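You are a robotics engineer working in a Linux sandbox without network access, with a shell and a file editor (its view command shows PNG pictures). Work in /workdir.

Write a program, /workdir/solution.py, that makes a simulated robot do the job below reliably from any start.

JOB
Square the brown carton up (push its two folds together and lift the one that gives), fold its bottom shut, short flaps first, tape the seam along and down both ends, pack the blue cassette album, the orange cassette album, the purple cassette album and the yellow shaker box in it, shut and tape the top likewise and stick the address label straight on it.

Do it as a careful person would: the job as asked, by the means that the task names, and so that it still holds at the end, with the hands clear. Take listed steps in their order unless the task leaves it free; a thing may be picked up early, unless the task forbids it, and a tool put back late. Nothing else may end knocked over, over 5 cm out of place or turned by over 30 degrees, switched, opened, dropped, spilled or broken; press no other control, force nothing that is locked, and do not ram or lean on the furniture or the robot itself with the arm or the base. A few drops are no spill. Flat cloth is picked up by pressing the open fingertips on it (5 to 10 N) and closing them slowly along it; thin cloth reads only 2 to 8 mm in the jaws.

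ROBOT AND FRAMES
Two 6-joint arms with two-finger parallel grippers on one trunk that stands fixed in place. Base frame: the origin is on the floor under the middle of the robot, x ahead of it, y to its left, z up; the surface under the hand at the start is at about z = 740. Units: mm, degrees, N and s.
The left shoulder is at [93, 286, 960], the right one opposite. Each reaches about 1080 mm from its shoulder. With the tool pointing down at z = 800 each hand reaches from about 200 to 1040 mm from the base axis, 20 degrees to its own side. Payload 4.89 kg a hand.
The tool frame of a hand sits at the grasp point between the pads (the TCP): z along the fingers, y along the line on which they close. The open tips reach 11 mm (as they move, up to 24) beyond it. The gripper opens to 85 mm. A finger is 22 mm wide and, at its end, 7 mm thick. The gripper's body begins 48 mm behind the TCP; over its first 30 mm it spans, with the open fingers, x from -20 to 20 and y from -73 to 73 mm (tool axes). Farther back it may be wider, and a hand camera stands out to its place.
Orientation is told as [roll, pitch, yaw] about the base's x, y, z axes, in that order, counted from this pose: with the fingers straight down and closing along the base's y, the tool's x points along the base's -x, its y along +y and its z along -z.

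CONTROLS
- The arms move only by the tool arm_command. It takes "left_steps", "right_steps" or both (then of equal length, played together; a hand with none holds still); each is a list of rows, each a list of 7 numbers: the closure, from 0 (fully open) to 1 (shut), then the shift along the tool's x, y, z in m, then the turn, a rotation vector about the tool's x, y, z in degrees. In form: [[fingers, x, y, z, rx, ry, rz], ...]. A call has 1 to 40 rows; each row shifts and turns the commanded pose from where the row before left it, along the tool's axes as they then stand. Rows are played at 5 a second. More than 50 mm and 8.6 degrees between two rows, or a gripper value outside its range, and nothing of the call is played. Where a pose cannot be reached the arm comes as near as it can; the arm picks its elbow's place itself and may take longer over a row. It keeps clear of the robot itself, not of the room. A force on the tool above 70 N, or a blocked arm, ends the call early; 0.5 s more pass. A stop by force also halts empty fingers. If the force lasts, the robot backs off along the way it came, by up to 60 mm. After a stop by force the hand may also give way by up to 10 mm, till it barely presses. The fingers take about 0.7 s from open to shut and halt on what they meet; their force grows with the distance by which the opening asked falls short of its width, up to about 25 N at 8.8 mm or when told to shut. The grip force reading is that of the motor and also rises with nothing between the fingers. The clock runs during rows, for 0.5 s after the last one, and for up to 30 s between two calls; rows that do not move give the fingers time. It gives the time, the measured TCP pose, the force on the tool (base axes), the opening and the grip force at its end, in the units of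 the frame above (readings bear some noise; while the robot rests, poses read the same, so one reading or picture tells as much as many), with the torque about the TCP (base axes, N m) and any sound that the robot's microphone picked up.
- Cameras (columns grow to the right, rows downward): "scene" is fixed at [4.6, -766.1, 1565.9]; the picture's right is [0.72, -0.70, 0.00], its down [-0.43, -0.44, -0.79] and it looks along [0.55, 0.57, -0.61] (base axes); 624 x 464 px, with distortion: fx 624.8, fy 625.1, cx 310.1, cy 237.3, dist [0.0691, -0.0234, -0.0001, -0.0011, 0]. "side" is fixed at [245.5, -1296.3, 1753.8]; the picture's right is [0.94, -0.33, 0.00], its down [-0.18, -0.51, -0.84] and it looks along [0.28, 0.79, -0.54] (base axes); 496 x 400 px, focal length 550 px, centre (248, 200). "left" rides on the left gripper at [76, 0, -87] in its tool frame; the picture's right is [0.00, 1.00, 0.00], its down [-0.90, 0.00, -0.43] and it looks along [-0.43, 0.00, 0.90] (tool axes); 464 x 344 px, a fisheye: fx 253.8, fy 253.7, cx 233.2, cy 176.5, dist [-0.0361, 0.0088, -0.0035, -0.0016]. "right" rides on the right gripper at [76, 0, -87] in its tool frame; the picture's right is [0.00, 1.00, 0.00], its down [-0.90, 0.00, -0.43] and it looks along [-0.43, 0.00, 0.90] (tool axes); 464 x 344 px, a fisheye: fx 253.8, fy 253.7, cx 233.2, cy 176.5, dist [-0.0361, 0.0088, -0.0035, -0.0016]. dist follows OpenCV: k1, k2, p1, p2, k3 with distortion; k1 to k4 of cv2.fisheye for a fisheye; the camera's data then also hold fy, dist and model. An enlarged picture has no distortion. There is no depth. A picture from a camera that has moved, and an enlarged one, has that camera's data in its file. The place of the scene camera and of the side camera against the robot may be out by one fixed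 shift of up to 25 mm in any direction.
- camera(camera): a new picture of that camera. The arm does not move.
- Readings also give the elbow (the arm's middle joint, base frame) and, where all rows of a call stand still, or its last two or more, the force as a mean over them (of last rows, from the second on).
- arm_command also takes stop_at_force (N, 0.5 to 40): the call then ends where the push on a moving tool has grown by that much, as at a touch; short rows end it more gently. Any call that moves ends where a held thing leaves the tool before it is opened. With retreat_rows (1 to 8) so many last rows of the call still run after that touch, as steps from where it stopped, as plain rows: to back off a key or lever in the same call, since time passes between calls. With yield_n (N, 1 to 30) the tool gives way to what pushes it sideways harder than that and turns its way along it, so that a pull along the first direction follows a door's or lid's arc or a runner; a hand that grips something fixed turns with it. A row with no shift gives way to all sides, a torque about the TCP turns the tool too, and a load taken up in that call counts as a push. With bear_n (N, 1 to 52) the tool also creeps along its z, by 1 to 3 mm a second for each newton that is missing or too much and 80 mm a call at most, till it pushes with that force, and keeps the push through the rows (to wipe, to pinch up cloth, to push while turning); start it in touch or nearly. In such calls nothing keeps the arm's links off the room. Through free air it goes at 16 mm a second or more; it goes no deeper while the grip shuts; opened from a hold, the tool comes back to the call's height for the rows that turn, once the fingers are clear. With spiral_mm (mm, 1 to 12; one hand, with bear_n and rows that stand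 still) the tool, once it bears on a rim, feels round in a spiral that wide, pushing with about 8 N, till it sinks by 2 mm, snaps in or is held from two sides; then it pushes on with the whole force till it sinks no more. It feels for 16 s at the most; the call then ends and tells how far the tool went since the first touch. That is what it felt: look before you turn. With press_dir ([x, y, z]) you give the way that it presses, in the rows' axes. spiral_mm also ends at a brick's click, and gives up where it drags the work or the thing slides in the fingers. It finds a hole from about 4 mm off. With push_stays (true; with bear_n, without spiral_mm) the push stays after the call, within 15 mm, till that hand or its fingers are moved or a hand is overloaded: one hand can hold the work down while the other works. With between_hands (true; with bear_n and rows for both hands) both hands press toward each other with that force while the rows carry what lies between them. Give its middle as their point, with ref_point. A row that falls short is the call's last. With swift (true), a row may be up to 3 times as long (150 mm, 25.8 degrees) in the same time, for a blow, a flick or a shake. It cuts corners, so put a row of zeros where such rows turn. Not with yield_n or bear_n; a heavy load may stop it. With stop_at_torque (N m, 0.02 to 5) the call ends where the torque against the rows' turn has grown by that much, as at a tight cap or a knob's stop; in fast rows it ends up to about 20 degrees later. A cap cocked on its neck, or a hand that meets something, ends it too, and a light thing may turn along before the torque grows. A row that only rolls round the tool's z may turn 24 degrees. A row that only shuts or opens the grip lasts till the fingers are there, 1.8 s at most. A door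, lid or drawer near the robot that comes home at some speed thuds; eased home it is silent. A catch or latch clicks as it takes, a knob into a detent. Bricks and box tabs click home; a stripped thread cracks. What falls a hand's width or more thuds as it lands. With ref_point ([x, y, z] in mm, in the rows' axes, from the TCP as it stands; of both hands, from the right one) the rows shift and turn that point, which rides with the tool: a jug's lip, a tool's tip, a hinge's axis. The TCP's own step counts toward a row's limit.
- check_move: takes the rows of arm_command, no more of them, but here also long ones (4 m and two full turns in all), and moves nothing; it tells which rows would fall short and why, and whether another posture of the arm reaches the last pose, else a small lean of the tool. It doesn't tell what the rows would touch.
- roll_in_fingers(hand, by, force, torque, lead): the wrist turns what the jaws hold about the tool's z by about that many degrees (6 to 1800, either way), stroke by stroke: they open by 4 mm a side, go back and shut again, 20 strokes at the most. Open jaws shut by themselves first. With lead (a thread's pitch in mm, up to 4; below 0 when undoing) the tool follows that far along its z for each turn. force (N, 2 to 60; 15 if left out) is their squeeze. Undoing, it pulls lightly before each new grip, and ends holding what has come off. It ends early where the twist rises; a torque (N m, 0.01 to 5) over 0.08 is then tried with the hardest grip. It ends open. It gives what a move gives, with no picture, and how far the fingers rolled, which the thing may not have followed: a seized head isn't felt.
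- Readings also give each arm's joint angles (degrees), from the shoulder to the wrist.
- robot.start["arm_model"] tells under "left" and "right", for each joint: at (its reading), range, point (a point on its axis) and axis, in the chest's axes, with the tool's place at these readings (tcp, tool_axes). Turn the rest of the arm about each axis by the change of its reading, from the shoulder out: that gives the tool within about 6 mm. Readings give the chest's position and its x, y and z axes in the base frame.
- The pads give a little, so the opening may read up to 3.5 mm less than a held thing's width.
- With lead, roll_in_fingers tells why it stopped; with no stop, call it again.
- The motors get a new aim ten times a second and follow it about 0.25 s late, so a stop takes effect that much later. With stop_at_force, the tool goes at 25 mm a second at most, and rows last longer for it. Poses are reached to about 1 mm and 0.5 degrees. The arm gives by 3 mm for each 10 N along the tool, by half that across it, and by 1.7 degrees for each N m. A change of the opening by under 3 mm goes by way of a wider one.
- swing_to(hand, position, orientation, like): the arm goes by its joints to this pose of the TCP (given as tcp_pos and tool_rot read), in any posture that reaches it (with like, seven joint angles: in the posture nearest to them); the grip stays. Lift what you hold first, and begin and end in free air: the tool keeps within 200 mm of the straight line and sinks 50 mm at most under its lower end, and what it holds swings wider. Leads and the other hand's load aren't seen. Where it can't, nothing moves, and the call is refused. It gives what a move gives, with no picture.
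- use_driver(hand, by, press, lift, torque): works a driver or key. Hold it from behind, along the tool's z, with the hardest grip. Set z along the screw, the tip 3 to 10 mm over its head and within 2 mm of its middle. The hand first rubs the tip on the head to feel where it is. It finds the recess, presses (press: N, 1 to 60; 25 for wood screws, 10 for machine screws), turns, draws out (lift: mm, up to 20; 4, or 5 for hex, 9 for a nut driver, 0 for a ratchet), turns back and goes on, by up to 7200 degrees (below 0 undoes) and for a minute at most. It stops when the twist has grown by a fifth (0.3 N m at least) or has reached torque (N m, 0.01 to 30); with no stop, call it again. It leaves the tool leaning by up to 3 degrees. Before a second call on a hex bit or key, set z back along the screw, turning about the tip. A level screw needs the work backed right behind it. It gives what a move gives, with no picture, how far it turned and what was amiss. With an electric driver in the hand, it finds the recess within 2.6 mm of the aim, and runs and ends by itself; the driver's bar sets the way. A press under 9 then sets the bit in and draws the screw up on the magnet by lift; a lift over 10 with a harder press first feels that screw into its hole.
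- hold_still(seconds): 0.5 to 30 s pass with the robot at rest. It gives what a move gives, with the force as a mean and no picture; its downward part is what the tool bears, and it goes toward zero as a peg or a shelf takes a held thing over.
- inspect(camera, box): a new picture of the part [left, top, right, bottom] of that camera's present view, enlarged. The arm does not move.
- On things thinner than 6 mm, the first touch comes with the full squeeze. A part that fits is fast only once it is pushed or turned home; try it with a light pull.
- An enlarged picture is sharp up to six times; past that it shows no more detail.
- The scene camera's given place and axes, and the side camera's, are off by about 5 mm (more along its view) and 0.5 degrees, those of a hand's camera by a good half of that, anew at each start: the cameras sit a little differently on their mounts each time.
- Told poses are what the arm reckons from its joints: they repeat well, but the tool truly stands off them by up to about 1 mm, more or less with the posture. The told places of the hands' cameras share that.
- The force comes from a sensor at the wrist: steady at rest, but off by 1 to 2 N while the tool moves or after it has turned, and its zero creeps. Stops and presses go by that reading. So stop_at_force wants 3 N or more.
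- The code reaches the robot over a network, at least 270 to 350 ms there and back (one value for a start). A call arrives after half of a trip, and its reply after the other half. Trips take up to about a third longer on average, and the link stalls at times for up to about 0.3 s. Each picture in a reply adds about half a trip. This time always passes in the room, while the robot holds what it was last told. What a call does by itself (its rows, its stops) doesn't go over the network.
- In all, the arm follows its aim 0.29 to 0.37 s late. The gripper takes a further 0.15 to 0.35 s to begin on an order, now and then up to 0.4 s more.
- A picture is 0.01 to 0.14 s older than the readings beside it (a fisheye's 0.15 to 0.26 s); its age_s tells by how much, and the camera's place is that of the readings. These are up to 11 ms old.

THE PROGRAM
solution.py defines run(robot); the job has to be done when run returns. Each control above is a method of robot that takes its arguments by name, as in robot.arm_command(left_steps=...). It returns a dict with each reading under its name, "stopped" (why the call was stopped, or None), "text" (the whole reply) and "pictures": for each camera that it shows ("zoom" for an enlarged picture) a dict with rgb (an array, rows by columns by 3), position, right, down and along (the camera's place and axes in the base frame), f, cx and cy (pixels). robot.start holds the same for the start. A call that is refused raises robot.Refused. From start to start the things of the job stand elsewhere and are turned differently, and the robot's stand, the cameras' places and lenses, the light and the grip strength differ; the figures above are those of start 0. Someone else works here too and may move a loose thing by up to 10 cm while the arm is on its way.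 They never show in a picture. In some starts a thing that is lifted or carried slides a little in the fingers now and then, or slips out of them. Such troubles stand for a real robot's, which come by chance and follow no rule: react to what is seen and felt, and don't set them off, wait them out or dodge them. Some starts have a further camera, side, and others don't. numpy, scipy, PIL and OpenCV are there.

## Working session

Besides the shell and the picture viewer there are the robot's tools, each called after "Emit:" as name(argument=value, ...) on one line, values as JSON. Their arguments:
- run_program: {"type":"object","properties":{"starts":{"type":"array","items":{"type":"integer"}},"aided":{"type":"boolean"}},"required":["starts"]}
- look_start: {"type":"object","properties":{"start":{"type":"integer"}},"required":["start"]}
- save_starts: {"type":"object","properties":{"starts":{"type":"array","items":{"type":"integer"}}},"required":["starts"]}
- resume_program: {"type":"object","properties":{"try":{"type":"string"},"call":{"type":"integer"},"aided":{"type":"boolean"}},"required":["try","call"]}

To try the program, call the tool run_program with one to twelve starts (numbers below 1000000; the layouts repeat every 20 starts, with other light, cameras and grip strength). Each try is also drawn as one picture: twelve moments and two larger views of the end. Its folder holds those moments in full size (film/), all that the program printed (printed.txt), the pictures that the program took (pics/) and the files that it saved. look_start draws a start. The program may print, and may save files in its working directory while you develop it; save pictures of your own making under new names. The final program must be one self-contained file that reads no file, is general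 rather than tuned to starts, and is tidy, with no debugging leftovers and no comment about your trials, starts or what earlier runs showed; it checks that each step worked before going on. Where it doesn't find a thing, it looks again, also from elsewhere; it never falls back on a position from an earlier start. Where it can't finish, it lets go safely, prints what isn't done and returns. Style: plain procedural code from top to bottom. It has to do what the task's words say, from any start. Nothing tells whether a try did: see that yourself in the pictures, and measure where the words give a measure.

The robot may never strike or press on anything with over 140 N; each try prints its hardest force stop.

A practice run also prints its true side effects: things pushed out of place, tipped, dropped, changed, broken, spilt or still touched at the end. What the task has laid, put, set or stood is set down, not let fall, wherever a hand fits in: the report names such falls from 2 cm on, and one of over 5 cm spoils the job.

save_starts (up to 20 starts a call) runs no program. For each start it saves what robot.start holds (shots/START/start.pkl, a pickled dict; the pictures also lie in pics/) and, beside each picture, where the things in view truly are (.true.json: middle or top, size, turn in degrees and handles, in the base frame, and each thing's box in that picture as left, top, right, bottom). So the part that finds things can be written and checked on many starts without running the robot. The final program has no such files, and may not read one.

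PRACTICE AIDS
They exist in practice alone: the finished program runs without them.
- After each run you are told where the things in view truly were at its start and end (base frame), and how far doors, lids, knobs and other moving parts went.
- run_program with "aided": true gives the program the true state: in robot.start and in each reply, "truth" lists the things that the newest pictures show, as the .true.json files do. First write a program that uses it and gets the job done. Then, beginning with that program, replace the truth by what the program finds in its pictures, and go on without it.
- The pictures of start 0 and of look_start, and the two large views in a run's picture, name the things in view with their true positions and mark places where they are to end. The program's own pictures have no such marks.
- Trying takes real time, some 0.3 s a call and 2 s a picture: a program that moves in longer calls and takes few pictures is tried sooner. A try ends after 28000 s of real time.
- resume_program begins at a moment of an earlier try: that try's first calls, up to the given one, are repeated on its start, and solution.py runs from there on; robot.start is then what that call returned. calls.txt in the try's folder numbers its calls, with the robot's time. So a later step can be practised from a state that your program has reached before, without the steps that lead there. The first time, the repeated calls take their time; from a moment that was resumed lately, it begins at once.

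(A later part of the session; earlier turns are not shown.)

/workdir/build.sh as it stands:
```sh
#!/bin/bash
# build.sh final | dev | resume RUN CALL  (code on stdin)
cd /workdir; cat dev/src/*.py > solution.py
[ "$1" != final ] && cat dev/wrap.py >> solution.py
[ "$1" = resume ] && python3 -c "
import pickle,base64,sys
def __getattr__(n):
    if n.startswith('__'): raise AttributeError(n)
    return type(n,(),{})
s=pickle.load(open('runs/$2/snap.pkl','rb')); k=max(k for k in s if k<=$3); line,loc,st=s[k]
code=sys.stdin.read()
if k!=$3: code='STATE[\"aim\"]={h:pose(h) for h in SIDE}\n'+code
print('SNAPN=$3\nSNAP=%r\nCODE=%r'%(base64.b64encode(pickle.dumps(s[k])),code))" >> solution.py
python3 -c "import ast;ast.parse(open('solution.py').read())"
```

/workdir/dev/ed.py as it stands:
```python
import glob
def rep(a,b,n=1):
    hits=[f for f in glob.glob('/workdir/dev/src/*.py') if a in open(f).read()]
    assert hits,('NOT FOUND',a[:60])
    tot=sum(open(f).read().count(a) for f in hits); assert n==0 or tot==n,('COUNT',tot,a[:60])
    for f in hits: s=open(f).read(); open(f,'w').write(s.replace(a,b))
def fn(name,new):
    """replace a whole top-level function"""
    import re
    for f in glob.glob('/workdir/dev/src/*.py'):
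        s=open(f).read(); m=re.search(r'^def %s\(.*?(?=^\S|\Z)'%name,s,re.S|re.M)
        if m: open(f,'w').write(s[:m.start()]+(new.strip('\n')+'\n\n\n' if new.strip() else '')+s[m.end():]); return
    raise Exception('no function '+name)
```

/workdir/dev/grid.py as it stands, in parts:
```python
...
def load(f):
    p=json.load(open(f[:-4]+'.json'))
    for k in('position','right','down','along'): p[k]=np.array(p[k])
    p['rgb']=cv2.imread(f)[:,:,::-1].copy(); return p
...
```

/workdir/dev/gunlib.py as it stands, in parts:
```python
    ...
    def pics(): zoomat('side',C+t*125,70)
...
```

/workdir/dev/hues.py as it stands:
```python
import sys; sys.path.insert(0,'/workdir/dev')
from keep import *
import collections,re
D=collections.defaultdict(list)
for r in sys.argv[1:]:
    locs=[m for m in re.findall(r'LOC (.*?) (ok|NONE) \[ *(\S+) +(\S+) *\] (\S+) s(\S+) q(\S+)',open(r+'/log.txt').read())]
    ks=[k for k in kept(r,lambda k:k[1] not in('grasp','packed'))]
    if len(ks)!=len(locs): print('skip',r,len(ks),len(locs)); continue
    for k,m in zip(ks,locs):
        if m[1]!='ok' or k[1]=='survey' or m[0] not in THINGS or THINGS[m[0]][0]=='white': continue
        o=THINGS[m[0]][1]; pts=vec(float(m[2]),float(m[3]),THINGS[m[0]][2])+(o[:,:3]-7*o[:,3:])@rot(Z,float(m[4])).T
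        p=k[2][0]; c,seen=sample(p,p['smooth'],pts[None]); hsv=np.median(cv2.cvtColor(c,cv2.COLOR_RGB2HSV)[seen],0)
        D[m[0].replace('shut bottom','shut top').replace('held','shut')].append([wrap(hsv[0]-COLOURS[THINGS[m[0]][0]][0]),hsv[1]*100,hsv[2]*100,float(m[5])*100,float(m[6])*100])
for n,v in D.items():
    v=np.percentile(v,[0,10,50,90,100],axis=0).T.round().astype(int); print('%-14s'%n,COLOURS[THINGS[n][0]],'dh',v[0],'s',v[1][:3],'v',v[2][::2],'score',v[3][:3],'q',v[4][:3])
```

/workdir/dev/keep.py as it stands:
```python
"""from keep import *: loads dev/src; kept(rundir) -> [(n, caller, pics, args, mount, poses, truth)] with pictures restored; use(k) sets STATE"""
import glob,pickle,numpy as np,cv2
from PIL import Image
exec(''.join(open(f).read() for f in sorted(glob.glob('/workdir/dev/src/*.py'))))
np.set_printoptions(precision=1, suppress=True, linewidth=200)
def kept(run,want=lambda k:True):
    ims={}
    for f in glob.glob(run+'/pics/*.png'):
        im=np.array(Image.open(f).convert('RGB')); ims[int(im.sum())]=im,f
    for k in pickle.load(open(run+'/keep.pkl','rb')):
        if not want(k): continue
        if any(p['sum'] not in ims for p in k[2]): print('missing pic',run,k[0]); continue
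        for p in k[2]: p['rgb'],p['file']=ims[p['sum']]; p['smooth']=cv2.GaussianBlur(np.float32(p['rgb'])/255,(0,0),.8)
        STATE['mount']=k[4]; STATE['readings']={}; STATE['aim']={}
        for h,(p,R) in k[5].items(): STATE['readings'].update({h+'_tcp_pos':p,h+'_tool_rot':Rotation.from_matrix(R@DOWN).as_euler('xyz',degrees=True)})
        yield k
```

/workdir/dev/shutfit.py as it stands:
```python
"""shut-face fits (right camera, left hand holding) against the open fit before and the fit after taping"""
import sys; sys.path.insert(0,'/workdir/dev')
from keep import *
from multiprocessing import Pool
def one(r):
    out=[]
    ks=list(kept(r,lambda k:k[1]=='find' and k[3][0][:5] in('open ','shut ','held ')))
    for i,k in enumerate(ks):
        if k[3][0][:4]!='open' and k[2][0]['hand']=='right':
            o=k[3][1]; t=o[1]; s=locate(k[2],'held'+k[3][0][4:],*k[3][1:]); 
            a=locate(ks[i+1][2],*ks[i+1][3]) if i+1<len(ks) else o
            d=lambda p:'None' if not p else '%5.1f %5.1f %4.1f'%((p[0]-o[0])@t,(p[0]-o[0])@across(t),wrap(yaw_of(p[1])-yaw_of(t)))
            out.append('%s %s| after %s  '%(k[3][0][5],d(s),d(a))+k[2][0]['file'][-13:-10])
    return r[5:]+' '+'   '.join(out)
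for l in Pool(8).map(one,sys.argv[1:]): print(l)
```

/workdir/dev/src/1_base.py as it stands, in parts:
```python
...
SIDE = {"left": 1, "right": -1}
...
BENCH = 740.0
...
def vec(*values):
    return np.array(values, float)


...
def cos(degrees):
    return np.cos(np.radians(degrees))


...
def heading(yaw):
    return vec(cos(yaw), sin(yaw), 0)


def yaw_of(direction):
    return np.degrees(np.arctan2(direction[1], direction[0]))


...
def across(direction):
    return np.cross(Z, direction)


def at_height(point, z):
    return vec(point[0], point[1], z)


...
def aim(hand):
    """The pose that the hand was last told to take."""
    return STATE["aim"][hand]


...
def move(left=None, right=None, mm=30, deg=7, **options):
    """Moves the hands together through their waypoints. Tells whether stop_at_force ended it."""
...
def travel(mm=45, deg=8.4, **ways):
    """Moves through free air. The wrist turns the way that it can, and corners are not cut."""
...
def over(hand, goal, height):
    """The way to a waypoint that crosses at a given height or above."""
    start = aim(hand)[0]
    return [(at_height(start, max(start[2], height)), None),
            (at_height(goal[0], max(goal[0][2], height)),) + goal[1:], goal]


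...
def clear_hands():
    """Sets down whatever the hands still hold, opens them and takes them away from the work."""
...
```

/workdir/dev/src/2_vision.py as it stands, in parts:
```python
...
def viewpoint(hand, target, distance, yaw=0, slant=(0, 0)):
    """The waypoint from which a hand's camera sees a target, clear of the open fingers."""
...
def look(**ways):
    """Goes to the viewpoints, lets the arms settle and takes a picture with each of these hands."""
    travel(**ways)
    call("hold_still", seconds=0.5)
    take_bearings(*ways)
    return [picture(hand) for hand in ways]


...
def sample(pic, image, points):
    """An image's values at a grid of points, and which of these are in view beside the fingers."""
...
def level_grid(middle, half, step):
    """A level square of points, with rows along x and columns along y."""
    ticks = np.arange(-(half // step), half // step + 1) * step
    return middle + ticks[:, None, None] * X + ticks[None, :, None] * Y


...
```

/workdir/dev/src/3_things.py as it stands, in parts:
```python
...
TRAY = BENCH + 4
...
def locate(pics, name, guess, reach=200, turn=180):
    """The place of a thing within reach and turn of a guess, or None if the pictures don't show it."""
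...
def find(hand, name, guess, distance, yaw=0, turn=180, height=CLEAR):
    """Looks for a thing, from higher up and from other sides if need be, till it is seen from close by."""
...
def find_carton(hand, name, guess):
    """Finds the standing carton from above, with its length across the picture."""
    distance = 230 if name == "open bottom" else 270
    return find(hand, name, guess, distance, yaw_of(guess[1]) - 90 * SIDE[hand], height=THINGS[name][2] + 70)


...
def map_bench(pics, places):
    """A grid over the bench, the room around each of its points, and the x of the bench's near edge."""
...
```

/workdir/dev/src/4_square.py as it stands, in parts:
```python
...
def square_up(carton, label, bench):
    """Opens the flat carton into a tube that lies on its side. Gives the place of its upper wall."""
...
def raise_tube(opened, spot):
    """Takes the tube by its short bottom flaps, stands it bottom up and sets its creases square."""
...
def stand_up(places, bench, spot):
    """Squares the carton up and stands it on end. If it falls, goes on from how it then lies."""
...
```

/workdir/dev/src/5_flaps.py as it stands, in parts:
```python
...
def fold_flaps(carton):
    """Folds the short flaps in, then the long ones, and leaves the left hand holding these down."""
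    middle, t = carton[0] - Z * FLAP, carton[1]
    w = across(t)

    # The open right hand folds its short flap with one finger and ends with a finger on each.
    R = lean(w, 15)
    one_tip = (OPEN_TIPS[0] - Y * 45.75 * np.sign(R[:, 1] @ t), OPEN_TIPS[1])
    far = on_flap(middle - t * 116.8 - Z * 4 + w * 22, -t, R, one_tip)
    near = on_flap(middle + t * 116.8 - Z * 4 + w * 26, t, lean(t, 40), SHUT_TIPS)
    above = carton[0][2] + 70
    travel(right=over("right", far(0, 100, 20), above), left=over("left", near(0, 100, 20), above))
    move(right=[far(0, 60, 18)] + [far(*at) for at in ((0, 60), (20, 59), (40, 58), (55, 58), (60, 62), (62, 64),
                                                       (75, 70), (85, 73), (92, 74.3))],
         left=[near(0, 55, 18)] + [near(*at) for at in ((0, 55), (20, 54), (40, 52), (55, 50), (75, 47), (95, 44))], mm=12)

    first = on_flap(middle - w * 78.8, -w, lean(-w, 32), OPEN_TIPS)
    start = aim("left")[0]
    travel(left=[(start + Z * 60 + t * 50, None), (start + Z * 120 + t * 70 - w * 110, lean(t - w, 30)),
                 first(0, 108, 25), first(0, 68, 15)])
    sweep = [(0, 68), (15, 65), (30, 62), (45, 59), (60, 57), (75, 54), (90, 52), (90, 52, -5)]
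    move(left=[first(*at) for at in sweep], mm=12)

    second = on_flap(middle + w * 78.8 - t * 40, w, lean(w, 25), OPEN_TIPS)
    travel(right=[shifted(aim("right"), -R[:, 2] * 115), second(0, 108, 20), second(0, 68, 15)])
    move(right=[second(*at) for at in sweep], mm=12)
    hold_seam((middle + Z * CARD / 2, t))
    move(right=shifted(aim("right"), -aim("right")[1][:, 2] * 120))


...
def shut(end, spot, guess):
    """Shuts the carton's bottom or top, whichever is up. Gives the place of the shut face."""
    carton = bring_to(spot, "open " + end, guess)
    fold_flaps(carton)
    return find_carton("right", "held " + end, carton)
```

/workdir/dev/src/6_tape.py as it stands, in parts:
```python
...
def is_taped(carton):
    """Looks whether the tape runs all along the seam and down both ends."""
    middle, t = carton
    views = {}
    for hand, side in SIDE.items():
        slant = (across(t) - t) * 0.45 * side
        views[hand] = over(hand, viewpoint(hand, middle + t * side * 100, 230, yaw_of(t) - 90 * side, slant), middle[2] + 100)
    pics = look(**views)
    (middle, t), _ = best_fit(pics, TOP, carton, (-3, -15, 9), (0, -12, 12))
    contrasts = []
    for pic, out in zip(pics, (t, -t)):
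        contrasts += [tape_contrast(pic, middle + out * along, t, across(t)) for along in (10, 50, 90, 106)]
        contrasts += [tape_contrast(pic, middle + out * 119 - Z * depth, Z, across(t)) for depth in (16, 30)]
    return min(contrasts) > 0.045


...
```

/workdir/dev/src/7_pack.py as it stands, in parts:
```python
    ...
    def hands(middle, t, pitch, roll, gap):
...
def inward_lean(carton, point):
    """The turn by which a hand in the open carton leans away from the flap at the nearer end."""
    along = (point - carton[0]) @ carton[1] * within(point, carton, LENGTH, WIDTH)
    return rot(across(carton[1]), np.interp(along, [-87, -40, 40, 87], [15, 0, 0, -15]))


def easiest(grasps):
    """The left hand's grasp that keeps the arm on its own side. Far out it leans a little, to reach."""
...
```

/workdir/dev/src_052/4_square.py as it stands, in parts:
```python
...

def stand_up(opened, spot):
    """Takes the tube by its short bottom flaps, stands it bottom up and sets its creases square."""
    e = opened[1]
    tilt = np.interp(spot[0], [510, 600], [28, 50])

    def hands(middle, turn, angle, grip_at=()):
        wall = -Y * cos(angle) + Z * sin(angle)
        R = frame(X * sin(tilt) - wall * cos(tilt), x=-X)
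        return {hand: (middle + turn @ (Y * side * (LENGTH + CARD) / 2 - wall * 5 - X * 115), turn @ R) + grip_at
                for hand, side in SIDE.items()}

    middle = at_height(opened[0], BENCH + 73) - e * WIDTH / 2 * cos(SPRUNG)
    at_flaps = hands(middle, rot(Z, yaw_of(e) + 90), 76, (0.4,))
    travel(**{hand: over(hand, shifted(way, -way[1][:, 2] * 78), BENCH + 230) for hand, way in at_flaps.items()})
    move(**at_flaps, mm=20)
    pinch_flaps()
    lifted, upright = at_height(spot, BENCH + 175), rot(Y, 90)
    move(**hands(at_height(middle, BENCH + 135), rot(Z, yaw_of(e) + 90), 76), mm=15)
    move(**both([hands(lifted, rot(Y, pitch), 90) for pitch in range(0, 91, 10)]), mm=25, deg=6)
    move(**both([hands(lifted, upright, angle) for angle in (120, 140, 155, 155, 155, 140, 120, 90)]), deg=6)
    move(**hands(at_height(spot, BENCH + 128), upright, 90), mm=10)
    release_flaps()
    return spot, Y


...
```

View /tmp/m.png

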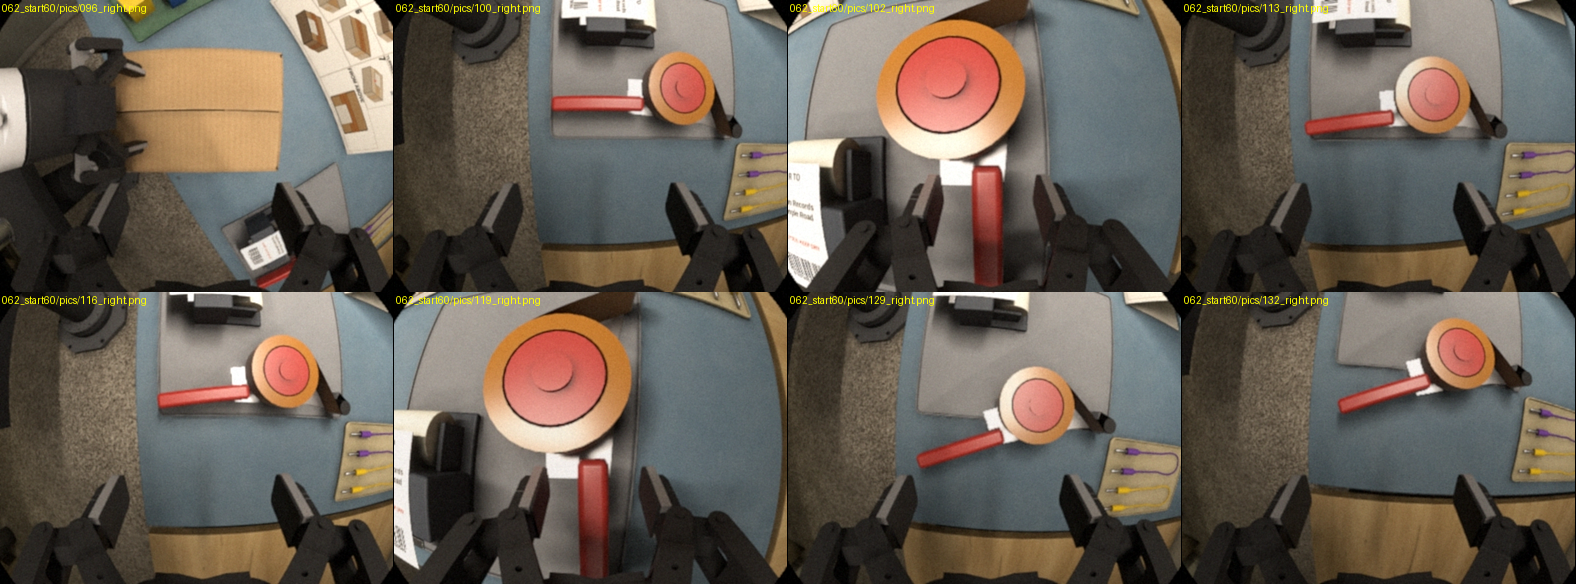

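```bash
cd /workdir
for s in 65 72 73; do echo $s; awk '/line 1362/{f=1} /line 1364/{f=0} f' runs/058_start$s/log.txt | grep "LOC [byp]\|LOC or\|STILL\|take\|heard" | cut -c1-110; done
```

```text
65
   LOC blue album ok [620.3 421.1] 13.9 s0.26 q1.00  
   IS_STILL_THERE True
150 399s take:249<pick_item:1201 l[611 418 813] F[0.2 0.2 0.6] o37.5 g34
   LOC orange album ok [600.  492.1] 15.9 s0.42 q1.00  
   IS_STILL_THERE True
170 451s take:249<pick_item:1201 l[590 489 813] F[-1.  -0.2  2.9] o37.3 g31
   LOC purple album ok [579.5 563.3] 17.9 s0.23 q1.00  
   IS_STILL_THERE True
190 505s take:249<pick_item:1201 l[570 560 813] F[ 0.3 -0.1  0. ] o37.3 g31
   LOC yellow shaker ok [651.6 348.8] 19.9 s0.49 q1.00  
   IS_STILL_THERE False
   LOC yellow shaker ok [605.8 421.9] 17.9 s0.36 q1.00  
   LOC yellow shaker ok [605.5 422. ] 17.9 s0.50 q1.00  
   IS_STILL_THERE True
220 584s take:249<pick_item:1201 l[605 421 807] F[-0.4  0.2  2.7] o50.8 g25
72
   LOC blue album ok [599.5 307.1] -89.0 s0.29 q1.00  
   IS_STILL_THERE True
176 447s take:249<pick_item:1201 l[600 297 813] F[-0.6  0.4  0.5] o37.5 g18
   LOC orange album ok [673.5 311.2] -86.9 s0.40 q1.00  
   IS_STILL_THERE True
196 501s take:249<pick_item:1201 l[675 301 812] F[-0.1 -0.5  0.7] o37.5 g17
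   LOC purple album NONE [742.6 371.3] -85.1 s0.24 q0.54  
   LOC purple album ok [747.3 315. ] -84.7 s0.42 q1.00  
   IS_STILL_THERE True
219 560s take:249<pick_item:1201 l[748 305 812] F[0.7 0.  0.2] o37.5 g17
   LOC yellow shaker ok [522.4 292.5] 7.1 s0.86 q1.00  
   IS_STILL_THERE False
   LOC yellow shaker ok [569.  269.4] 8.4 s0.73 q1.00  
   LOC yellow shaker ok [568.8 269.3] 8.3 s0.95 q1.00  
   IS_STILL_THERE True
249 638s take:249<pick_item:1201 l[569 269 807] F[0.4 0.7 0.4] o51.3 g15
73
   LOC blue album ok [473.2 418.5] 83.0 s0.32 q1.00  
   IS_STILL_THERE True
148 393s take:249<pick_item:1201 l[473 409 813] F[-0.4  0.2  0.2] o37.8 g20
   LOC orange album ok [546.9 412.2] 85.1 s0.41 q1.00  
   IS_STILL_THERE True
168 446s take:249<pick_item:1201 l[547 401 813] F[-0.1 -0.4  0.1] o37.8 g20
   LOC purple album NONE [623.5 461. ] 87.0 s0.26 q0.56  
   LOC purple album ok [620.6 405.7] 87.3 s0.40 q1.00  
   IS_STILL_THERE True
191 505s take:249<pick_item:1201 l[620 396 813] F[0.1 0.2 0.5] o37.8 g20
   LOC yellow shaker ok [394.4 415. ] -0.8 s0.76 q1.00  
   IS_STILL_THERE True
211 559s take:249<pick_item:1201 l[394 416 807] F[ 0.  -0.2  1. ] o51.2 g14
```

```bash
cd /workdir; ./build.sh final; awk 'length>120{print FNR": "length": "$0}' solution.py; python3 -m pyflakes solution.py 2>&1 | head; python3 - <<'E'
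import re,ast
s=open('solution.py').read(); t=ast.parse(s)
names=[n.name for n in t.body if isinstance(n,(ast.FunctionDef,ast.ClassDef))]+[x.id for n in t.body if isinstance(n,ast.Assign) for g in n.targets for x in ast.walk(g) if isinstance(x,ast.Name)]
print([n for n in names if len(re.findall(r'\b'+n+r'\b',s))<2]); print(len(re.findall(r'\n{4,}',s)), repr(s[-30:]))
E
```

```text
578: 121:         pics += look(**{hand: viewpoint(hand, middle + vec(50, 290 * side, 20), 350, yaw * side, (ahead, -inward * side))
658: 122:     travel(**{hand: over(hand, way, BENCH + 150) for hand, way in hands(carton, dict.fromkeys(SIDE, BENCH + 45)).items()})
725: 127:                 return locate(pics[:1], "opened carton", carton, 80, 20) or find("left", "opened carton", carton, 290, turn=40)
807: 124: SHUT_TIPS = (vec(0, 0, 24.5), [vec(x, y * half, z) for x in (-11, 11) for y in (-1, 1) for half, z in ((6.5, 0), (13, -6))])
834: 122:     travel(left=[shifted(aim("left"), Z * 75 - w * 25), shifted(astride(90, 0, 75), t * 20 - w * 40), astride(90, 0, 60)])
855: 123:          left=[near(0, 55, 18)] + [near(*at) for at in ((0, 55), (20, 54), (40, 52), (55, 50), (75, 47), (95, 44))], mm=12)
1014: 122:         travel(left=[shifted(aim("left"), Z * 30 + t * 20), shifted(edge(90, 24, 60), t * 80 - w * 60), edge(90, 24, 25)])
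1060: 125:     rgb, _ = sample(pic, np.log(pic["smooth"] + 0.01), spot + np.arange(-4, 5)[:, None, None] * along + offsets[:, None] * w)
1072: 126:         views[hand] = over(hand, viewpoint(hand, middle + t * side * 100, 230, yaw_of(t) - 90 * side, slant), middle[2] + 100)
1214: 128:         p, R = easiest([(at_height(guess[0], TRAY) + turn @ point, inward_lean(carton, guess[0]) @ turn @ R) for turn in turns])
1221: 121:                 move(left=[(p - R[:, 2] * 20, R), (p + Z * 90 + inward / 8, R), (at_height(p + inward, BENCH + 285), R)])
1360: 128:     require(within(stuck[0], carton, 124, 90) and abs(stuck[1] @ carton[1]) > cos(6), "the label is not straight on the carton")
python3.13: No module named pyflakes
['run']
0 ' be taken clear: {trouble}.")\n'
```

```bash
cd /workdir; python3 - <<'E'
import sys; sys.path.insert(0,'dev')
from ed import *
rep('''        pics += look(**{hand: viewpoint(hand, middle + vec(50, 290 * side, 20), 350, yaw * side, (ahead, -inward * side))
                        for hand, side in SIDE.items()})
''','''        views = {hand: viewpoint(hand, middle + vec(50, 290 * side, 20), 350, yaw * side, (ahead, -inward * side))
                 for hand, side in SIDE.items()}
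        pics += look(**views)
''')
rep('''    travel(**{hand: over(hand, way, BENCH + 150) for hand, way in hands(carton, dict.fromkeys(SIDE, BENCH + 45)).items()})
''','''    above = hands(carton, dict.fromkeys(SIDE, BENCH + 45))
    travel(**{hand: over(hand, way, BENCH + 150) for hand, way in above.items()})
''')
rep('''                return locate(pics[:1], "opened carton", carton, 80, 20) or find("left", "opened carton", carton, 290, turn=40)
''','''                return (locate(pics[:1], "opened carton", carton, 80, 20)
                        or find("left", "opened carton", carton, 290, turn=40))
''')
rep('''SHUT_TIPS = (vec(0, 0, 24.5), [vec''','''SHUT_TIPS = (vec(0, 0, 24.5),
             [vec''')
rep('''t * 20 - w * 40), astride(90, 0, 60)])''','''t * 20 - w * 40),
                 astride(90, 0, 60)])''')
rep('''    move(right=[far(0, 60, 18)] + [far(*at) for at in ((0, 60), (20, 59), (40, 58), (55, 58), (60, 62), (62, 64),
                                                       (75, 70), (85, 73), (92, 74.3))],
         left=[near(0, 55, 18)] + [near(*at) for at in ((0, 55), (20, 54), (40, 52), (55, 50), (75, 47), (95, 44))], mm=12)
''','''    far_sweep = [(0, 60, 18), (0, 60), (20, 59), (40, 58), (55, 58), (60, 62), (62, 64), (75, 70), (85, 73), (92, 74.3)]
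    near_sweep = [(0, 55, 18), (0, 55), (20, 54), (40, 52), (55, 50), (75, 47), (95, 44)]
    move(right=[far(*at) for at in far_sweep], left=[near(*at) for at in near_sweep], mm=12)
''')
rep('''t * 80 - w * 60), edge(90, 24, 25)])''','''t * 80 - w * 60),
                     edge(90, 24, 25)])''')
rep('''    rgb, _ = sample(pic, np.log(pic["smooth"] + 0.01), spot + np.arange(-4, 5)[:, None, None] * along + offsets[:, None] * w)
''','''    grid = spot + np.arange(-4, 5)[:, None, None] * along + offsets[:, None] * w
    rgb, _ = sample(pic, np.log(pic["smooth"] + 0.01), grid)
''')
rep('''        slant = (across(t) - t) * 0.45 * side
        views[hand] = over(hand, viewpoint(hand, middle + t * side * 100, 230, yaw_of(t) - 90 * side, slant), middle[2] + 100)
''','''        view = viewpoint(hand, middle + t * side * 100, 230, yaw_of(t) - 90 * side, (across(t) - t) * 0.45 * side)
        views[hand] = over(hand, view, middle[2] + 100)
''')
rep('''        p, R = easiest([(at_height(guess[0], TRAY) + turn @ point, inward_lean(carton, guess[0]) @ turn @ R) for turn in turns])
''','''        foot, tilt = at_height(guess[0], TRAY), inward_lean(carton, guess[0])
        p, R = easiest([(foot + turn @ point, tilt @ turn @ R) for turn in turns])
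''')
rep('''(p + Z * 90 + inward / 8, R), (at_height(p + inward, BENCH + 285), R)])''','''(p + Z * 90 + inward / 8, R),
                           (at_height(p + inward, BENCH + 285), R)])''')
rep('''> cos(6), "the label is not straight on the carton")''','''> cos(6),
            "the label is not straight on the carton")''')
E
cat > /tmp/a.py <<'E'
import sys,base64; sys.path.insert(0,'/workdir/dev')
from keep import *
ks=list(kept('runs/052_start57',lambda k:k[0]<=20))
P={k[3][0]:locate(k[2],*k[3]) for k in ks if k[3][0] in('flat carton','label','blue album')}
g,d,e=map_bench(ks[0][2],P)
b=base64.b64encode(cv2.imencode('.png',np.uint8(np.clip(d+100,0,255)))[1].tobytes())
print('bench=(level_grid(vec(%f,%f,748),450,2),cv2.imdecode(np.frombuffer(base64.b64decode(%r),np.uint8),0)-100.0,%f)'%(*P['flat carton'][0][:2],b,e))
print('''places['flat carton']=(vec(600,46,748),heading(-100))
spot = (vec(554, 70, BENCH), heading(152))
carton = stand_up(places, bench, vec(549, 70, BENCH))
carton = shut("bottom", spot, carton)''')
E
python3 /tmp/a.py > /tmp/r.txt; ./build.sh resume 056_start57 60 < /tmp/r.txt; python3 - <<'E'
import pickle
def __getattr__(n):
    if n.startswith('__'): raise AttributeError(n)
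    return type(n,(),{})
s=pickle.load(open('/workdir/runs/056_start57/snap.pkl','rb')); k=max(k for k in s if k<=60); print(k,'places' in s[k][1])
E
```

```text
60 True
```

Emit:
resume_program(try="056_start57", call=60, aided=true)

```text
start 57: the program ran to its end; ended at 328 s after 70 calls; force stops 0; side effects: none; picture: runs/063_start57/film.png
truly, at the start (base frame, mm): brown carton middle [520.0, 178.0, 742.0], turned -90.0 degrees; blue cassette album middle [608.0, 402.0, 780.0], turned 89.0 degrees; brown carton inside top [477.0, 178.0, 821.0], turned -90.0 degrees; orange cassette album middle [534.0, 402.0, 780.0], turned 91.0 degrees; purple cassette album middle [460.0, 401.0, 780.0], turned 93.0 degrees; yellow shaker box middle [686.0, 413.0, 778.0], turned 95.0 degrees; address label middle [474.0, -188.0, 819.0], turned -90.0 degrees; order tray middle [568.0, 402.0, 746.0], turned 91.0 degrees; brown carton left bottom flap middle [436.0, 216.0, 748.0], turned to 0.0 degrees (shut 90.0, open 0.0); brown carton back wall middle [520.0, 23.0, 751.0], turned to 178.0 degrees (shut 90.0, open 0.0); brown carton back top flap middle [607.0, 23.0, 751.0], turned to 0.0 degrees (shut 90.0, open 0.0); brown carton left wall middle [520.0, 216.0, 748.0], turned to 2.0 degrees (shut 90.0, open 0.0); brown carton back bottom flap middle [432.0, 23.0, 751.0], turned to 0.0 degrees (shut 90.0, open 0.0); brown carton front bottom flap middle [432.0, 178.0, 742.0], turned to 0.0 degrees (shut 90.0, open 0.0); brown carton left top flap middle [603.0, 216.0, 748.0], turned to 0.0 degrees (shut 90.0, open 0.0); label feeder middle [500.0, -188.0, 781.0], turned -90.0 degrees
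truly, at the end (base frame, mm): blue cassette album middle [608.0, 402.0, 780.0], turned 89.0 degrees; brown carton inside top [598.0, 172.0, 821.0], turned -85.0 degrees; orange cassette album middle [534.0, 402.0, 780.0], turned 91.0 degrees; purple cassette album middle [460.0, 401.0, 780.0], turned 93.0 degrees; yellow shaker box middle [686.0, 413.0, 778.0], turned 95.0 degrees; address label middle [474.0, -188.0, 819.0], turned -90.0 degrees; carton leaflet middle [870.0, 100.0, 873.0], turned -90.0 degrees; brown carton back top flap middle [740.0, 31.0, 778.0], turned to -1.2 degrees (shut 90.0, open 0.0); brown carton back wall middle [653.0, 24.0, 777.0], turned to 168.2 degrees (shut 90.0, open 0.0); brown carton right top flap middle [739.0, -8.0, 758.0], turned to 1.1 degrees (shut 90.0, open 0.0); red tape gun middle [553.0, -326.0, 773.0], turned 0.0 degrees; brown carton right wall middle [656.0, -15.0, 758.0], turned to 11.8 degrees (shut 90.0, open 0.0); brown carton left top flap middle [721.0, 222.0, 761.0], turned to 0.0 degrees (shut 90.0, open 0.0); brown carton back bottom flap middle [566.0, 17.0, 777.0], turned to 1.0 degrees (shut 90.0, open 0.0); brown carton front top flap middle [728.0, 183.0, 742.0], turned to 0.0 degrees (shut 90.0, open 0.0); brown carton left wall middle [637.0, 215.0, 761.0], turned to 11.8 degrees (shut 90.0, open 0.0)
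truly, parts that move: brown carton left bottom flap turns from 90 (shut) to 0 (open) degrees: 0 at the start, -1 to 0.3 on the way, 0.3 at the end; brown carton back wall turns from 90 (shut) to 0 (open) degrees: 178 at the start, 146.3 to 178 on the way, 168.2 at the end; brown carton back top flap turns from 90 (shut) to 0 (open) degrees: 0 at the start, -1.3 to 0.1 on the way, -1.2 at the end; brown carton left wall turns from 90 (shut) to 0 (open) degrees: 2 at the start, 2 to 33.7 on the way, 11.8 at the end; brown carton back bottom flap turns from 90 (shut) to 0 (open) degrees: 0 at the start, 0 to 3.1 on the way, 1 at the end; brown carton front bottom flap turns from 90 (shut) to 0 (open) degrees: 0 at the start, 0 to 0.7 on the way, 0.2 at the end; brown carton left top flap turns from 90 (shut) to 0 (open) degrees: 0 at the start, 0 to 0 on the way, 0 at the end; brown carton front top flap turns from 90 (shut) to 0 (open) degrees: 0 at the start, 0 to 0 on the way, 0 at the end
FAIL after call 130 RuntimeError('the carton could not be stood up') ['<module>:4', 'stand_up:789']
calls 130 clock 326.8
```

```bash
cd /workdir; grep "LOC\|open_carton\|ROOMY\|take" runs/063_start57/log.txt | sed 's/<square_up:[0-9]*//' | cut -c1-135
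```

```text
   LOC flat carton ok [585.   50.5] -103.8 s0.62 q0.53  
   ROOMY_PLACE (array([585. , 101.5, 748. ]), array([ 0.1, -1. ,  0. ]))
   LOC flat carton ok [590.   97.2] -86.9 s0.61 q0.54  
   ROOMY_PLACE (array([620. , 103.2, 748. ]), array([-0., -1.,  0.]))
   LOC flat carton ok [616.9 103.5] -90.7 s0.60 q0.59  
   ROOMY_PLACE (array([616.9, 103.5, 748. ]), array([-0., -1.,  0.]))
90 216s open_carton:694 l[620 299 793] F[-0.4  0.6  0.5] o50.0 g0 r[ 615 -103  787] F[-5.6 -1.5  1.5] o50.0 g0
91 218s open_carton:695 l[620 300 768] F[ 0.   0.2 -0.1] o50.0 g0 r[ 615 -103  763] F[0.4 0.  0.4] o50.0 g0
92 221s open_carton:699 l[620 303 763] F[ 1.6 -0.6  1.3] o50.0 g0
93 223s open_carton:700 l[620 302 763] F[ 0.8 25.6  1.5] o50.0 g0 r[ 616 -102  765] F[ -1.5 -26.8   6.2] o50.0 g0
94 232s open_carton:707 l[617 193 939] F[ 1.  -0.2  1.4] o50.0 g0 r[615 -37 901] F[ 0.3  0.  -0.5] o50.0 g0
95 239s open_carton:707 l[618 266 825] F[ 1.4 -0.2  1.4] o50.0 g0 r[615 -81 874] F[0.4 0.2 0.1] o50.0 g0
96 241s open_carton:708 l[619 300 825] F[ 1.2 -0.9  1.5] o50.0 g0 r[ 614 -115  874] F[ 0.3  0.4 -0.2] o50.0 g0
   LOC flat carton NONE [629.4  83.3] -90.5 s0.37 q0.29  
   LOC opened carton ok [645.3  57.3] -90.7 s0.65 q0.69  bb0 bt-1 bw146 fb0 ft0 lb0 lt0 lw34 rt1 rw34
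103 258s take:254<pinch_flaps:742 l[532 212 808] F[ 2.8 -0.1 -4.8] o0.0 g26 r[529 -20 808] F[ 6.6  3.  -0.5] o0.0 g24
   LOC opened carton ok [681.3  66.3] -85.8 s0.46 q0.69  bb1 bt-1 bw168 lt0 lw12 rb-0 rt1 rw12
   LOC opened carton ok [687.2  70.6] -85.6 s0.47 q0.62  bb1 bt-1 bw168 ft0 lt0 lw12 rt1 rw12
115 288s take:254<pinch_flaps:742 l[561 216 808] F[ 2.8  0.2 -5.4] o0.0 g27 r[578 -16 808] F[6.1 2.7 0. ] o0.0 g24
   LOC opened carton ok [688.7  71.8] -85.6 s0.47 q0.62  bb1 bt-1 bw168 ft0 lt0 lw12 rt1 rw12
124 312s take:254<pinch_flaps:742 l[562 217 808] F[ 2.8 -0.3 -5.2] o0.0 g24 r[580 -16 808] F[ 6.1  3.1 -0.2] o0.0 g27
   LOC opened carton ok [689.2  72.2] -85.6 s0.48 q0.63  bb1 bt-1 bw168 ft0 lt0 lw12 rt1 rw12
```

```bash
cd /workdir; python3 - <<'E'
import sys; sys.path.insert(0,'dev')
from ed import *
fn('stand_up','''def stand_up(opened, spot):
    """Stands the tube on end. If the fingers miss or lose it, goes on from how it then lies or stands."""
    for _ in range(3):
        with suppress(Slipped):
            raise_tube(opened, spot)
            return spot, Y
        was_upright = aim("left")[0][2] > BENCH + 230
        clear_hands()
        if was_upright:
            with suppress(Missing):
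                return find_carton("left", "open bottom", (spot, Y))
        opened = find("left", "opened carton", opened, 290, turn=60)
    raise RuntimeError("the carton could not be stood up")
''')
rep('''    carton = stand_up(places, bench, vec(''','''    carton = square_up(places["flat carton"], places["label"], bench)
    carton = stand_up(carton, vec(''')
E
./build.sh dev; rm -rf dev/src_064; cp -r dev/src dev/src_064
```

```text
(no output)
```

Emit:
run_program(starts=[62,64,67,70,71,75,76,77,78,79,81])

```text
start 62: the program ran to its end; ended at 922 s after 350 calls; force stops 0; side effects: none; picture: runs/064_start62/film.png
truly, at the start (base frame, mm): brown carton middle [623.0, 153.0, 742.0], turned -95.0 degrees; blue cassette album middle [748.0, 418.0, 780.0], turned 82.0 degrees; brown carton inside top [581.0, 156.0, 821.0], turned -95.0 degrees; orange cassette album middle [675.0, 426.0, 780.0], turned 84.0 degrees; purple cassette album middle [601.0, 433.0, 780.0], turned 86.0 degrees; yellow shaker box middle [827.0, 421.0, 778.0], turned 88.0 degrees; address label middle [558.0, -251.0, 819.0], turned -87.0 degrees; brown carton back bottom flap middle [523.0, 6.0, 751.0], turned to 0.0 degrees (shut 90.0, open 0.0); brown carton right bottom flap middle [524.0, -32.0, 744.0], turned to -0.0 degrees (shut 90.0, open 0.0); brown carton back wall middle [611.0, -2.0, 751.0], turned to 178.0 degrees (shut 90.0, open 0.0); brown carton right wall middle [608.0, -39.0, 744.0], turned to 2.0 degrees (shut 90.0, open 0.0); label feeder middle [584.0, -250.0, 781.0], turned -87.0 degrees; brown carton right top flap middle [691.0, -46.0, 744.0], turned to -0.0 degrees (shut 90.0, open 0.0); brown carton back top flap middle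 [698.0, -9.0, 751.0], turned to 0.0 degrees (shut 90.0, open 0.0); order tray middle [709.0, 422.0, 746.0], turned 84.0 degrees; brown carton left bottom flap middle [543.0, 197.0, 748.0], turned to 0.0 degrees (shut 90.0, open 0.0)
truly, at the end (base frame, mm): brown carton middle [596.0, -10.0, 790.0], turned 152.0 degrees; blue cassette album middle [702.0, 12.0, 783.0], turned 62.0 degrees; brown carton inside top [633.0, 60.0, 748.0], turned 152.0 degrees; orange cassette album middle [551.0, 93.0, 783.0], turned 63.0 degrees; purple cassette album middle [608.0, 62.0, 781.0], turned 63.0 degrees; yellow shaker box middle [659.0, 48.0, 780.0], turned 153.0 degrees; address label middle [614.0, 29.0, 841.0], turned -116.0 degrees; red tape gun middle [639.0, -385.0, 773.0], turned 2.0 degrees; label feeder middle [584.0, -250.0, 781.0], turned -87.0 degrees; packing tray middle [647.0, -318.0, 744.0], turned -87.0 degrees; order tray middle [709.0, 422.0, 746.0], turned 84.0 degrees; brown carton right top flap middle [563.0, 98.0, 834.0], turned to 89.7 degrees (shut 90.0, open 0.0); brown carton right wall middle [528.0, 116.0, 790.0], turned to 88.3 degrees (shut 90.0, open 0.0); brown carton back top flap middle [648.0, 97.0, 838.0], turned to 89.8 degrees (shut 90.0, open 0.0); brown carton back wall middle [667.0, 132.0, 790.0], turned to 91.7 degrees (shut 90.0, open 0.0)
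truly, parts that move: brown carton back bottom flap turns from 90 (shut) to 0 (open) degrees: 0 at the start, -1.5 to 90.3 on the way, 90 at the end; brown carton right bottom flap turns from 90 (shut) to 0 (open) degrees: -0 at the start, -3.1 to 90 on the way, 89.7 at the end; brown carton back wall turns from 90 (shut) to 0 (open) degrees: 178 at the start, 59.2 to 178 on the way, 91.7 at the end; brown carton right wall turns from 90 (shut) to 0 (open) degrees: 2 at the start, 2 to 120.8 on the way, 88.3 at the end; brown carton right top flap turns from 90 (shut) to 0 (open) degrees: -0 at the start, -0.6 to 91.5 on the way, 89.7 at the end; brown carton back top flap turns from 90 (shut) to 0 (open) degrees: 0 at the start, -1.2 to 90.3 on the way, 89.8 at the end; brown carton left bottom flap turns from 90 (shut) to 0 (open) degrees: 0 at the start, -0.1 to 90.2 on the way, 89.7 at the end; brown carton left wall turns from 90 (shut) to 0 (open) degrees: 2 at the start, 2 to 120.8 on the way, 88.3 at the end
calls 350 clock 921.5

start 64: the program ran to its end; ended at 955 s after 364 calls; force stops 0; side effects: none; picture: runs/064_start64/film.png
truly, at the start (base frame, mm): brown carton middle [628.0, 69.0, 742.0], turned -94.0 degrees; blue cassette album middle [639.0, 325.0, 780.0], turned -83.0 degrees; brown carton inside top [586.0, 72.0, 821.0], turned -94.0 degrees; orange cassette album middle [712.0, 336.0, 780.0], turned -81.0 degrees; purple cassette album middle [785.0, 348.0, 780.0], turned -79.0 degrees; yellow shaker box middle [563.0, 303.0, 778.0], turned -77.0 degrees; address label middle [559.0, -272.0, 819.0], turned -92.0 degrees; brown carton back bottom flap middle [530.0, -80.0, 751.0], turned to 0.0 degrees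 (shut 90.0, open 0.0); brown carton back wall middle [617.0, -85.0, 751.0], turned to 178.0 degrees (shut 90.0, open 0.0); brown carton back top flap middle [705.0, -91.0, 751.0], turned to 0.0 degrees (shut 90.0, open 0.0); label feeder middle [585.0, -273.0, 781.0], turned -92.0 degrees; brown carton right top flap middle [698.0, -128.0, 744.0], turned to -0.0 degrees (shut 90.0, open 0.0); brown carton front bottom flap middle [540.0, 75.0, 742.0], turned to 0.0 degrees (shut 90.0, open 0.0); brown carton left bottom flap middle [547.0, 112.0, 748.0], turned to 0.0 degrees (shut 90.0, open 0.0); brown carton left wall middle [630.0, 107.0, 748.0], turned to 2.0 degrees (shut 90.0, open 0.0); brown carton front top flap middle [715.0, 63.0, 742.0], turned to 0.0 degrees (shut 90.0, open 0.0)
truly, at the end (base frame, mm): brown carton middle [596.0, -59.0, 790.0], turned 152.0 degrees; blue cassette album middle [700.0, -36.0, 783.0], turned -118.0 degrees; brown carton inside top [633.0, 11.0, 748.0], turned 152.0 degrees; orange cassette album middle [548.0, 44.0, 783.0], turned -117.0 degrees; purple cassette album middle [606.0, 14.0, 781.0], turned -117.0 degrees; yellow shaker box middle [657.0, -1.0, 780.0], turned -27.0 degrees; address label middle [612.0, -21.0, 840.0], turned -118.0 degrees; label feeder middle [585.0, -273.0, 781.0], turned -92.0 degrees; red tape gun middle [635.0, -413.0, 773.0], turned -2.0 degrees; packing tray middle [642.0, -347.0, 744.0], turned -92.0 degrees; order tray middle [678.0, 331.0, 746.0], turned -81.0 degrees; brown carton right top flap middle [562.0, 50.0, 834.0], turned to 89.7 degrees (shut 90.0, open 0.0); brown carton right wall middle [527.0, 67.0, 790.0], turned to 87.8 degrees (shut 90.0, open 0.0)
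truly, parts that move: brown carton back bottom flap turns from 90 (shut) to 0 (open) degrees: 0 at the start, -0.9 to 90.1 on the way, 90 at the end; brown carton back wall turns from 90 (shut) to 0 (open) degrees: 178 at the start, 59.7 to 178 on the way, 92.2 at the end; brown carton back top flap turns from 90 (shut) to 0 (open) degrees: 0 at the start, -1.4 to 90.3 on the way, 89.8 at the end; brown carton right top flap turns from 90 (shut) to 0 (open) degrees: -0 at the start, -1.1 to 90.7 on the way, 89.7 at the end; brown carton front bottom flap turns from 90 (shut) to 0 (open) degrees: 0 at the start, -6.8 to 90.3 on the way, 90 at the end; brown carton left bottom flap turns from 90 (shut) to 0 (open) degrees: 0 at the start, -0.9 to 90 on the way, 89.7 at the end; brown carton left wall turns from 90 (shut) to 0 (open) degrees: 2 at the start, 2 to 120.3 on the way, 87.8 at the end; brown carton front top flap turns from 90 (shut) to 0 (open) degrees: 0 at the start, 0 to 90.3 on the way, 89.8 at the end
calls 364 clock 955.3

start 67: the program ran to its end; ended at 922 s after 345 calls; force stops 0; side effects: none; picture: runs/064_start67/film.png
truly, at the start (base frame, mm): brown carton middle [681.0, 222.0, 742.0], turned -75.0 degrees; blue cassette album middle [836.0, 476.0, 780.0], turned -100.0 degrees; brown carton inside top [640.0, 211.0, 821.0], turned -75.0 degrees; orange cassette album middle [909.0, 465.0, 780.0], turned -98.0 degrees; purple cassette album middle [982.0, 455.0, 780.0], turned -96.0 degrees; yellow shaker box middle [757.0, 477.0, 778.0], turned -94.0 degrees; address label middle [637.0, -171.0, 819.0], turned -89.0 degrees; label feeder middle [663.0, -171.0, 781.0], turned -89.0 degrees; brown carton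 back bottom flap middle [636.0, 50.0, 751.0], turned to 0.0 degrees (shut 90.0, open 0.0); brown carton back wall middle [721.0, 73.0, 751.0], turned to 178.0 degrees (shut 90.0, open 0.0); brown carton right wall middle [731.0, 36.0, 744.0], turned to 2.0 degrees (shut 90.0, open 0.0); brown carton left bottom flap middle [590.0, 237.0, 748.0], turned to 0.0 degrees (shut 90.0, open 0.0); brown carton left wall middle [671.0, 259.0, 748.0], turned to 2.0 degrees (shut 90.0, open 0.0); brown carton front bottom flap middle [596.0, 200.0, 742.0], turned to 0.0 degrees (shut 90.0, open 0.0); packing tray middle [723.0, -242.0, 744.0], turned -89.0 degrees; brown carton right top flap middle [812.0, 58.0, 744.0], turned to -0.0 degrees (shut 90.0, open 0.0)
truly, at the end (base frame, mm): brown carton middle [590.0, 22.0, 790.0], turned 152.0 degrees; blue cassette album middle [698.0, 40.0, 783.0], turned -118.0 degrees; brown carton inside top [628.0, 92.0, 748.0], turned 152.0 degrees; orange cassette album middle [548.0, 121.0, 783.0], turned -118.0 degrees; purple cassette album middle [606.0, 90.0, 781.0], turned 61.0 degrees; yellow shaker box middle [655.0, 75.0, 780.0], turned -29.0 degrees; address label middle [612.0, 59.0, 841.0], turned -119.0 degrees; brown carton right top flap middle [561.0, 128.0, 834.0], turned to 89.7 degrees (shut 90.0, open 0.0); brown carton right wall middle [527.0, 147.0, 790.0], turned to 90.9 degrees (shut 90.0, open 0.0); brown carton back top flap middle [650.0, 126.0, 838.0], turned to 89.8 degrees (shut 90.0, open 0.0); red tape gun middle [718.0, -306.0, 773.0], turned 4.0 degrees; label feeder middle [663.0, -171.0, 781.0], turned -89.0 degrees; brown carton back wall middle [668.0, 160.0, 790.0], turned to 89.1 degrees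 (shut 90.0, open 0.0); packing tray middle [723.0, -242.0, 744.0], turned -89.0 degrees; brown carton front top flap middle [609.0, 57.0, 838.0], turned to 89.8 degrees (shut 90.0, open 0.0)
truly, parts that move: brown carton back bottom flap turns from 90 (shut) to 0 (open) degrees: 0 at the start, -1.2 to 90.3 on the way, 90 at the end; brown carton back wall turns from 90 (shut) to 0 (open) degrees: 178 at the start, 58.9 to 178 on the way, 89.1 at the end; brown carton right wall turns from 90 (shut) to 0 (open) degrees: 2 at the start, 2 to 121.1 on the way, 90.9 at the end; brown carton left bottom flap turns from 90 (shut) to 0 (open) degrees: 0 at the start, -0.1 to 90.5 on the way, 89.7 at the end; brown carton left wall turns from 90 (shut) to 0 (open) degrees: 2 at the start, 2 to 121.1 on the way, 90.9 at the end; brown carton front bottom flap turns from 90 (shut) to 0 (open) degrees: 0 at the start, -4.8 to 90.3 on the way, 90 at the end; brown carton right top flap turns from 90 (shut) to 0 (open) degrees: -0 at the start, -2.1 to 92.1 on the way, 89.7 at the end; brown carton left top flap turns from 90 (shut) to 0 (open) degrees: 0 at the start, -0.9 to 90.8 on the way, 89.7 at the end
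calls 345 clock 922.0

start 70: the program ran to its end; ended at 956 s after 361 calls; force stops 0; side effects: none; picture: runs/064_start70/film.png
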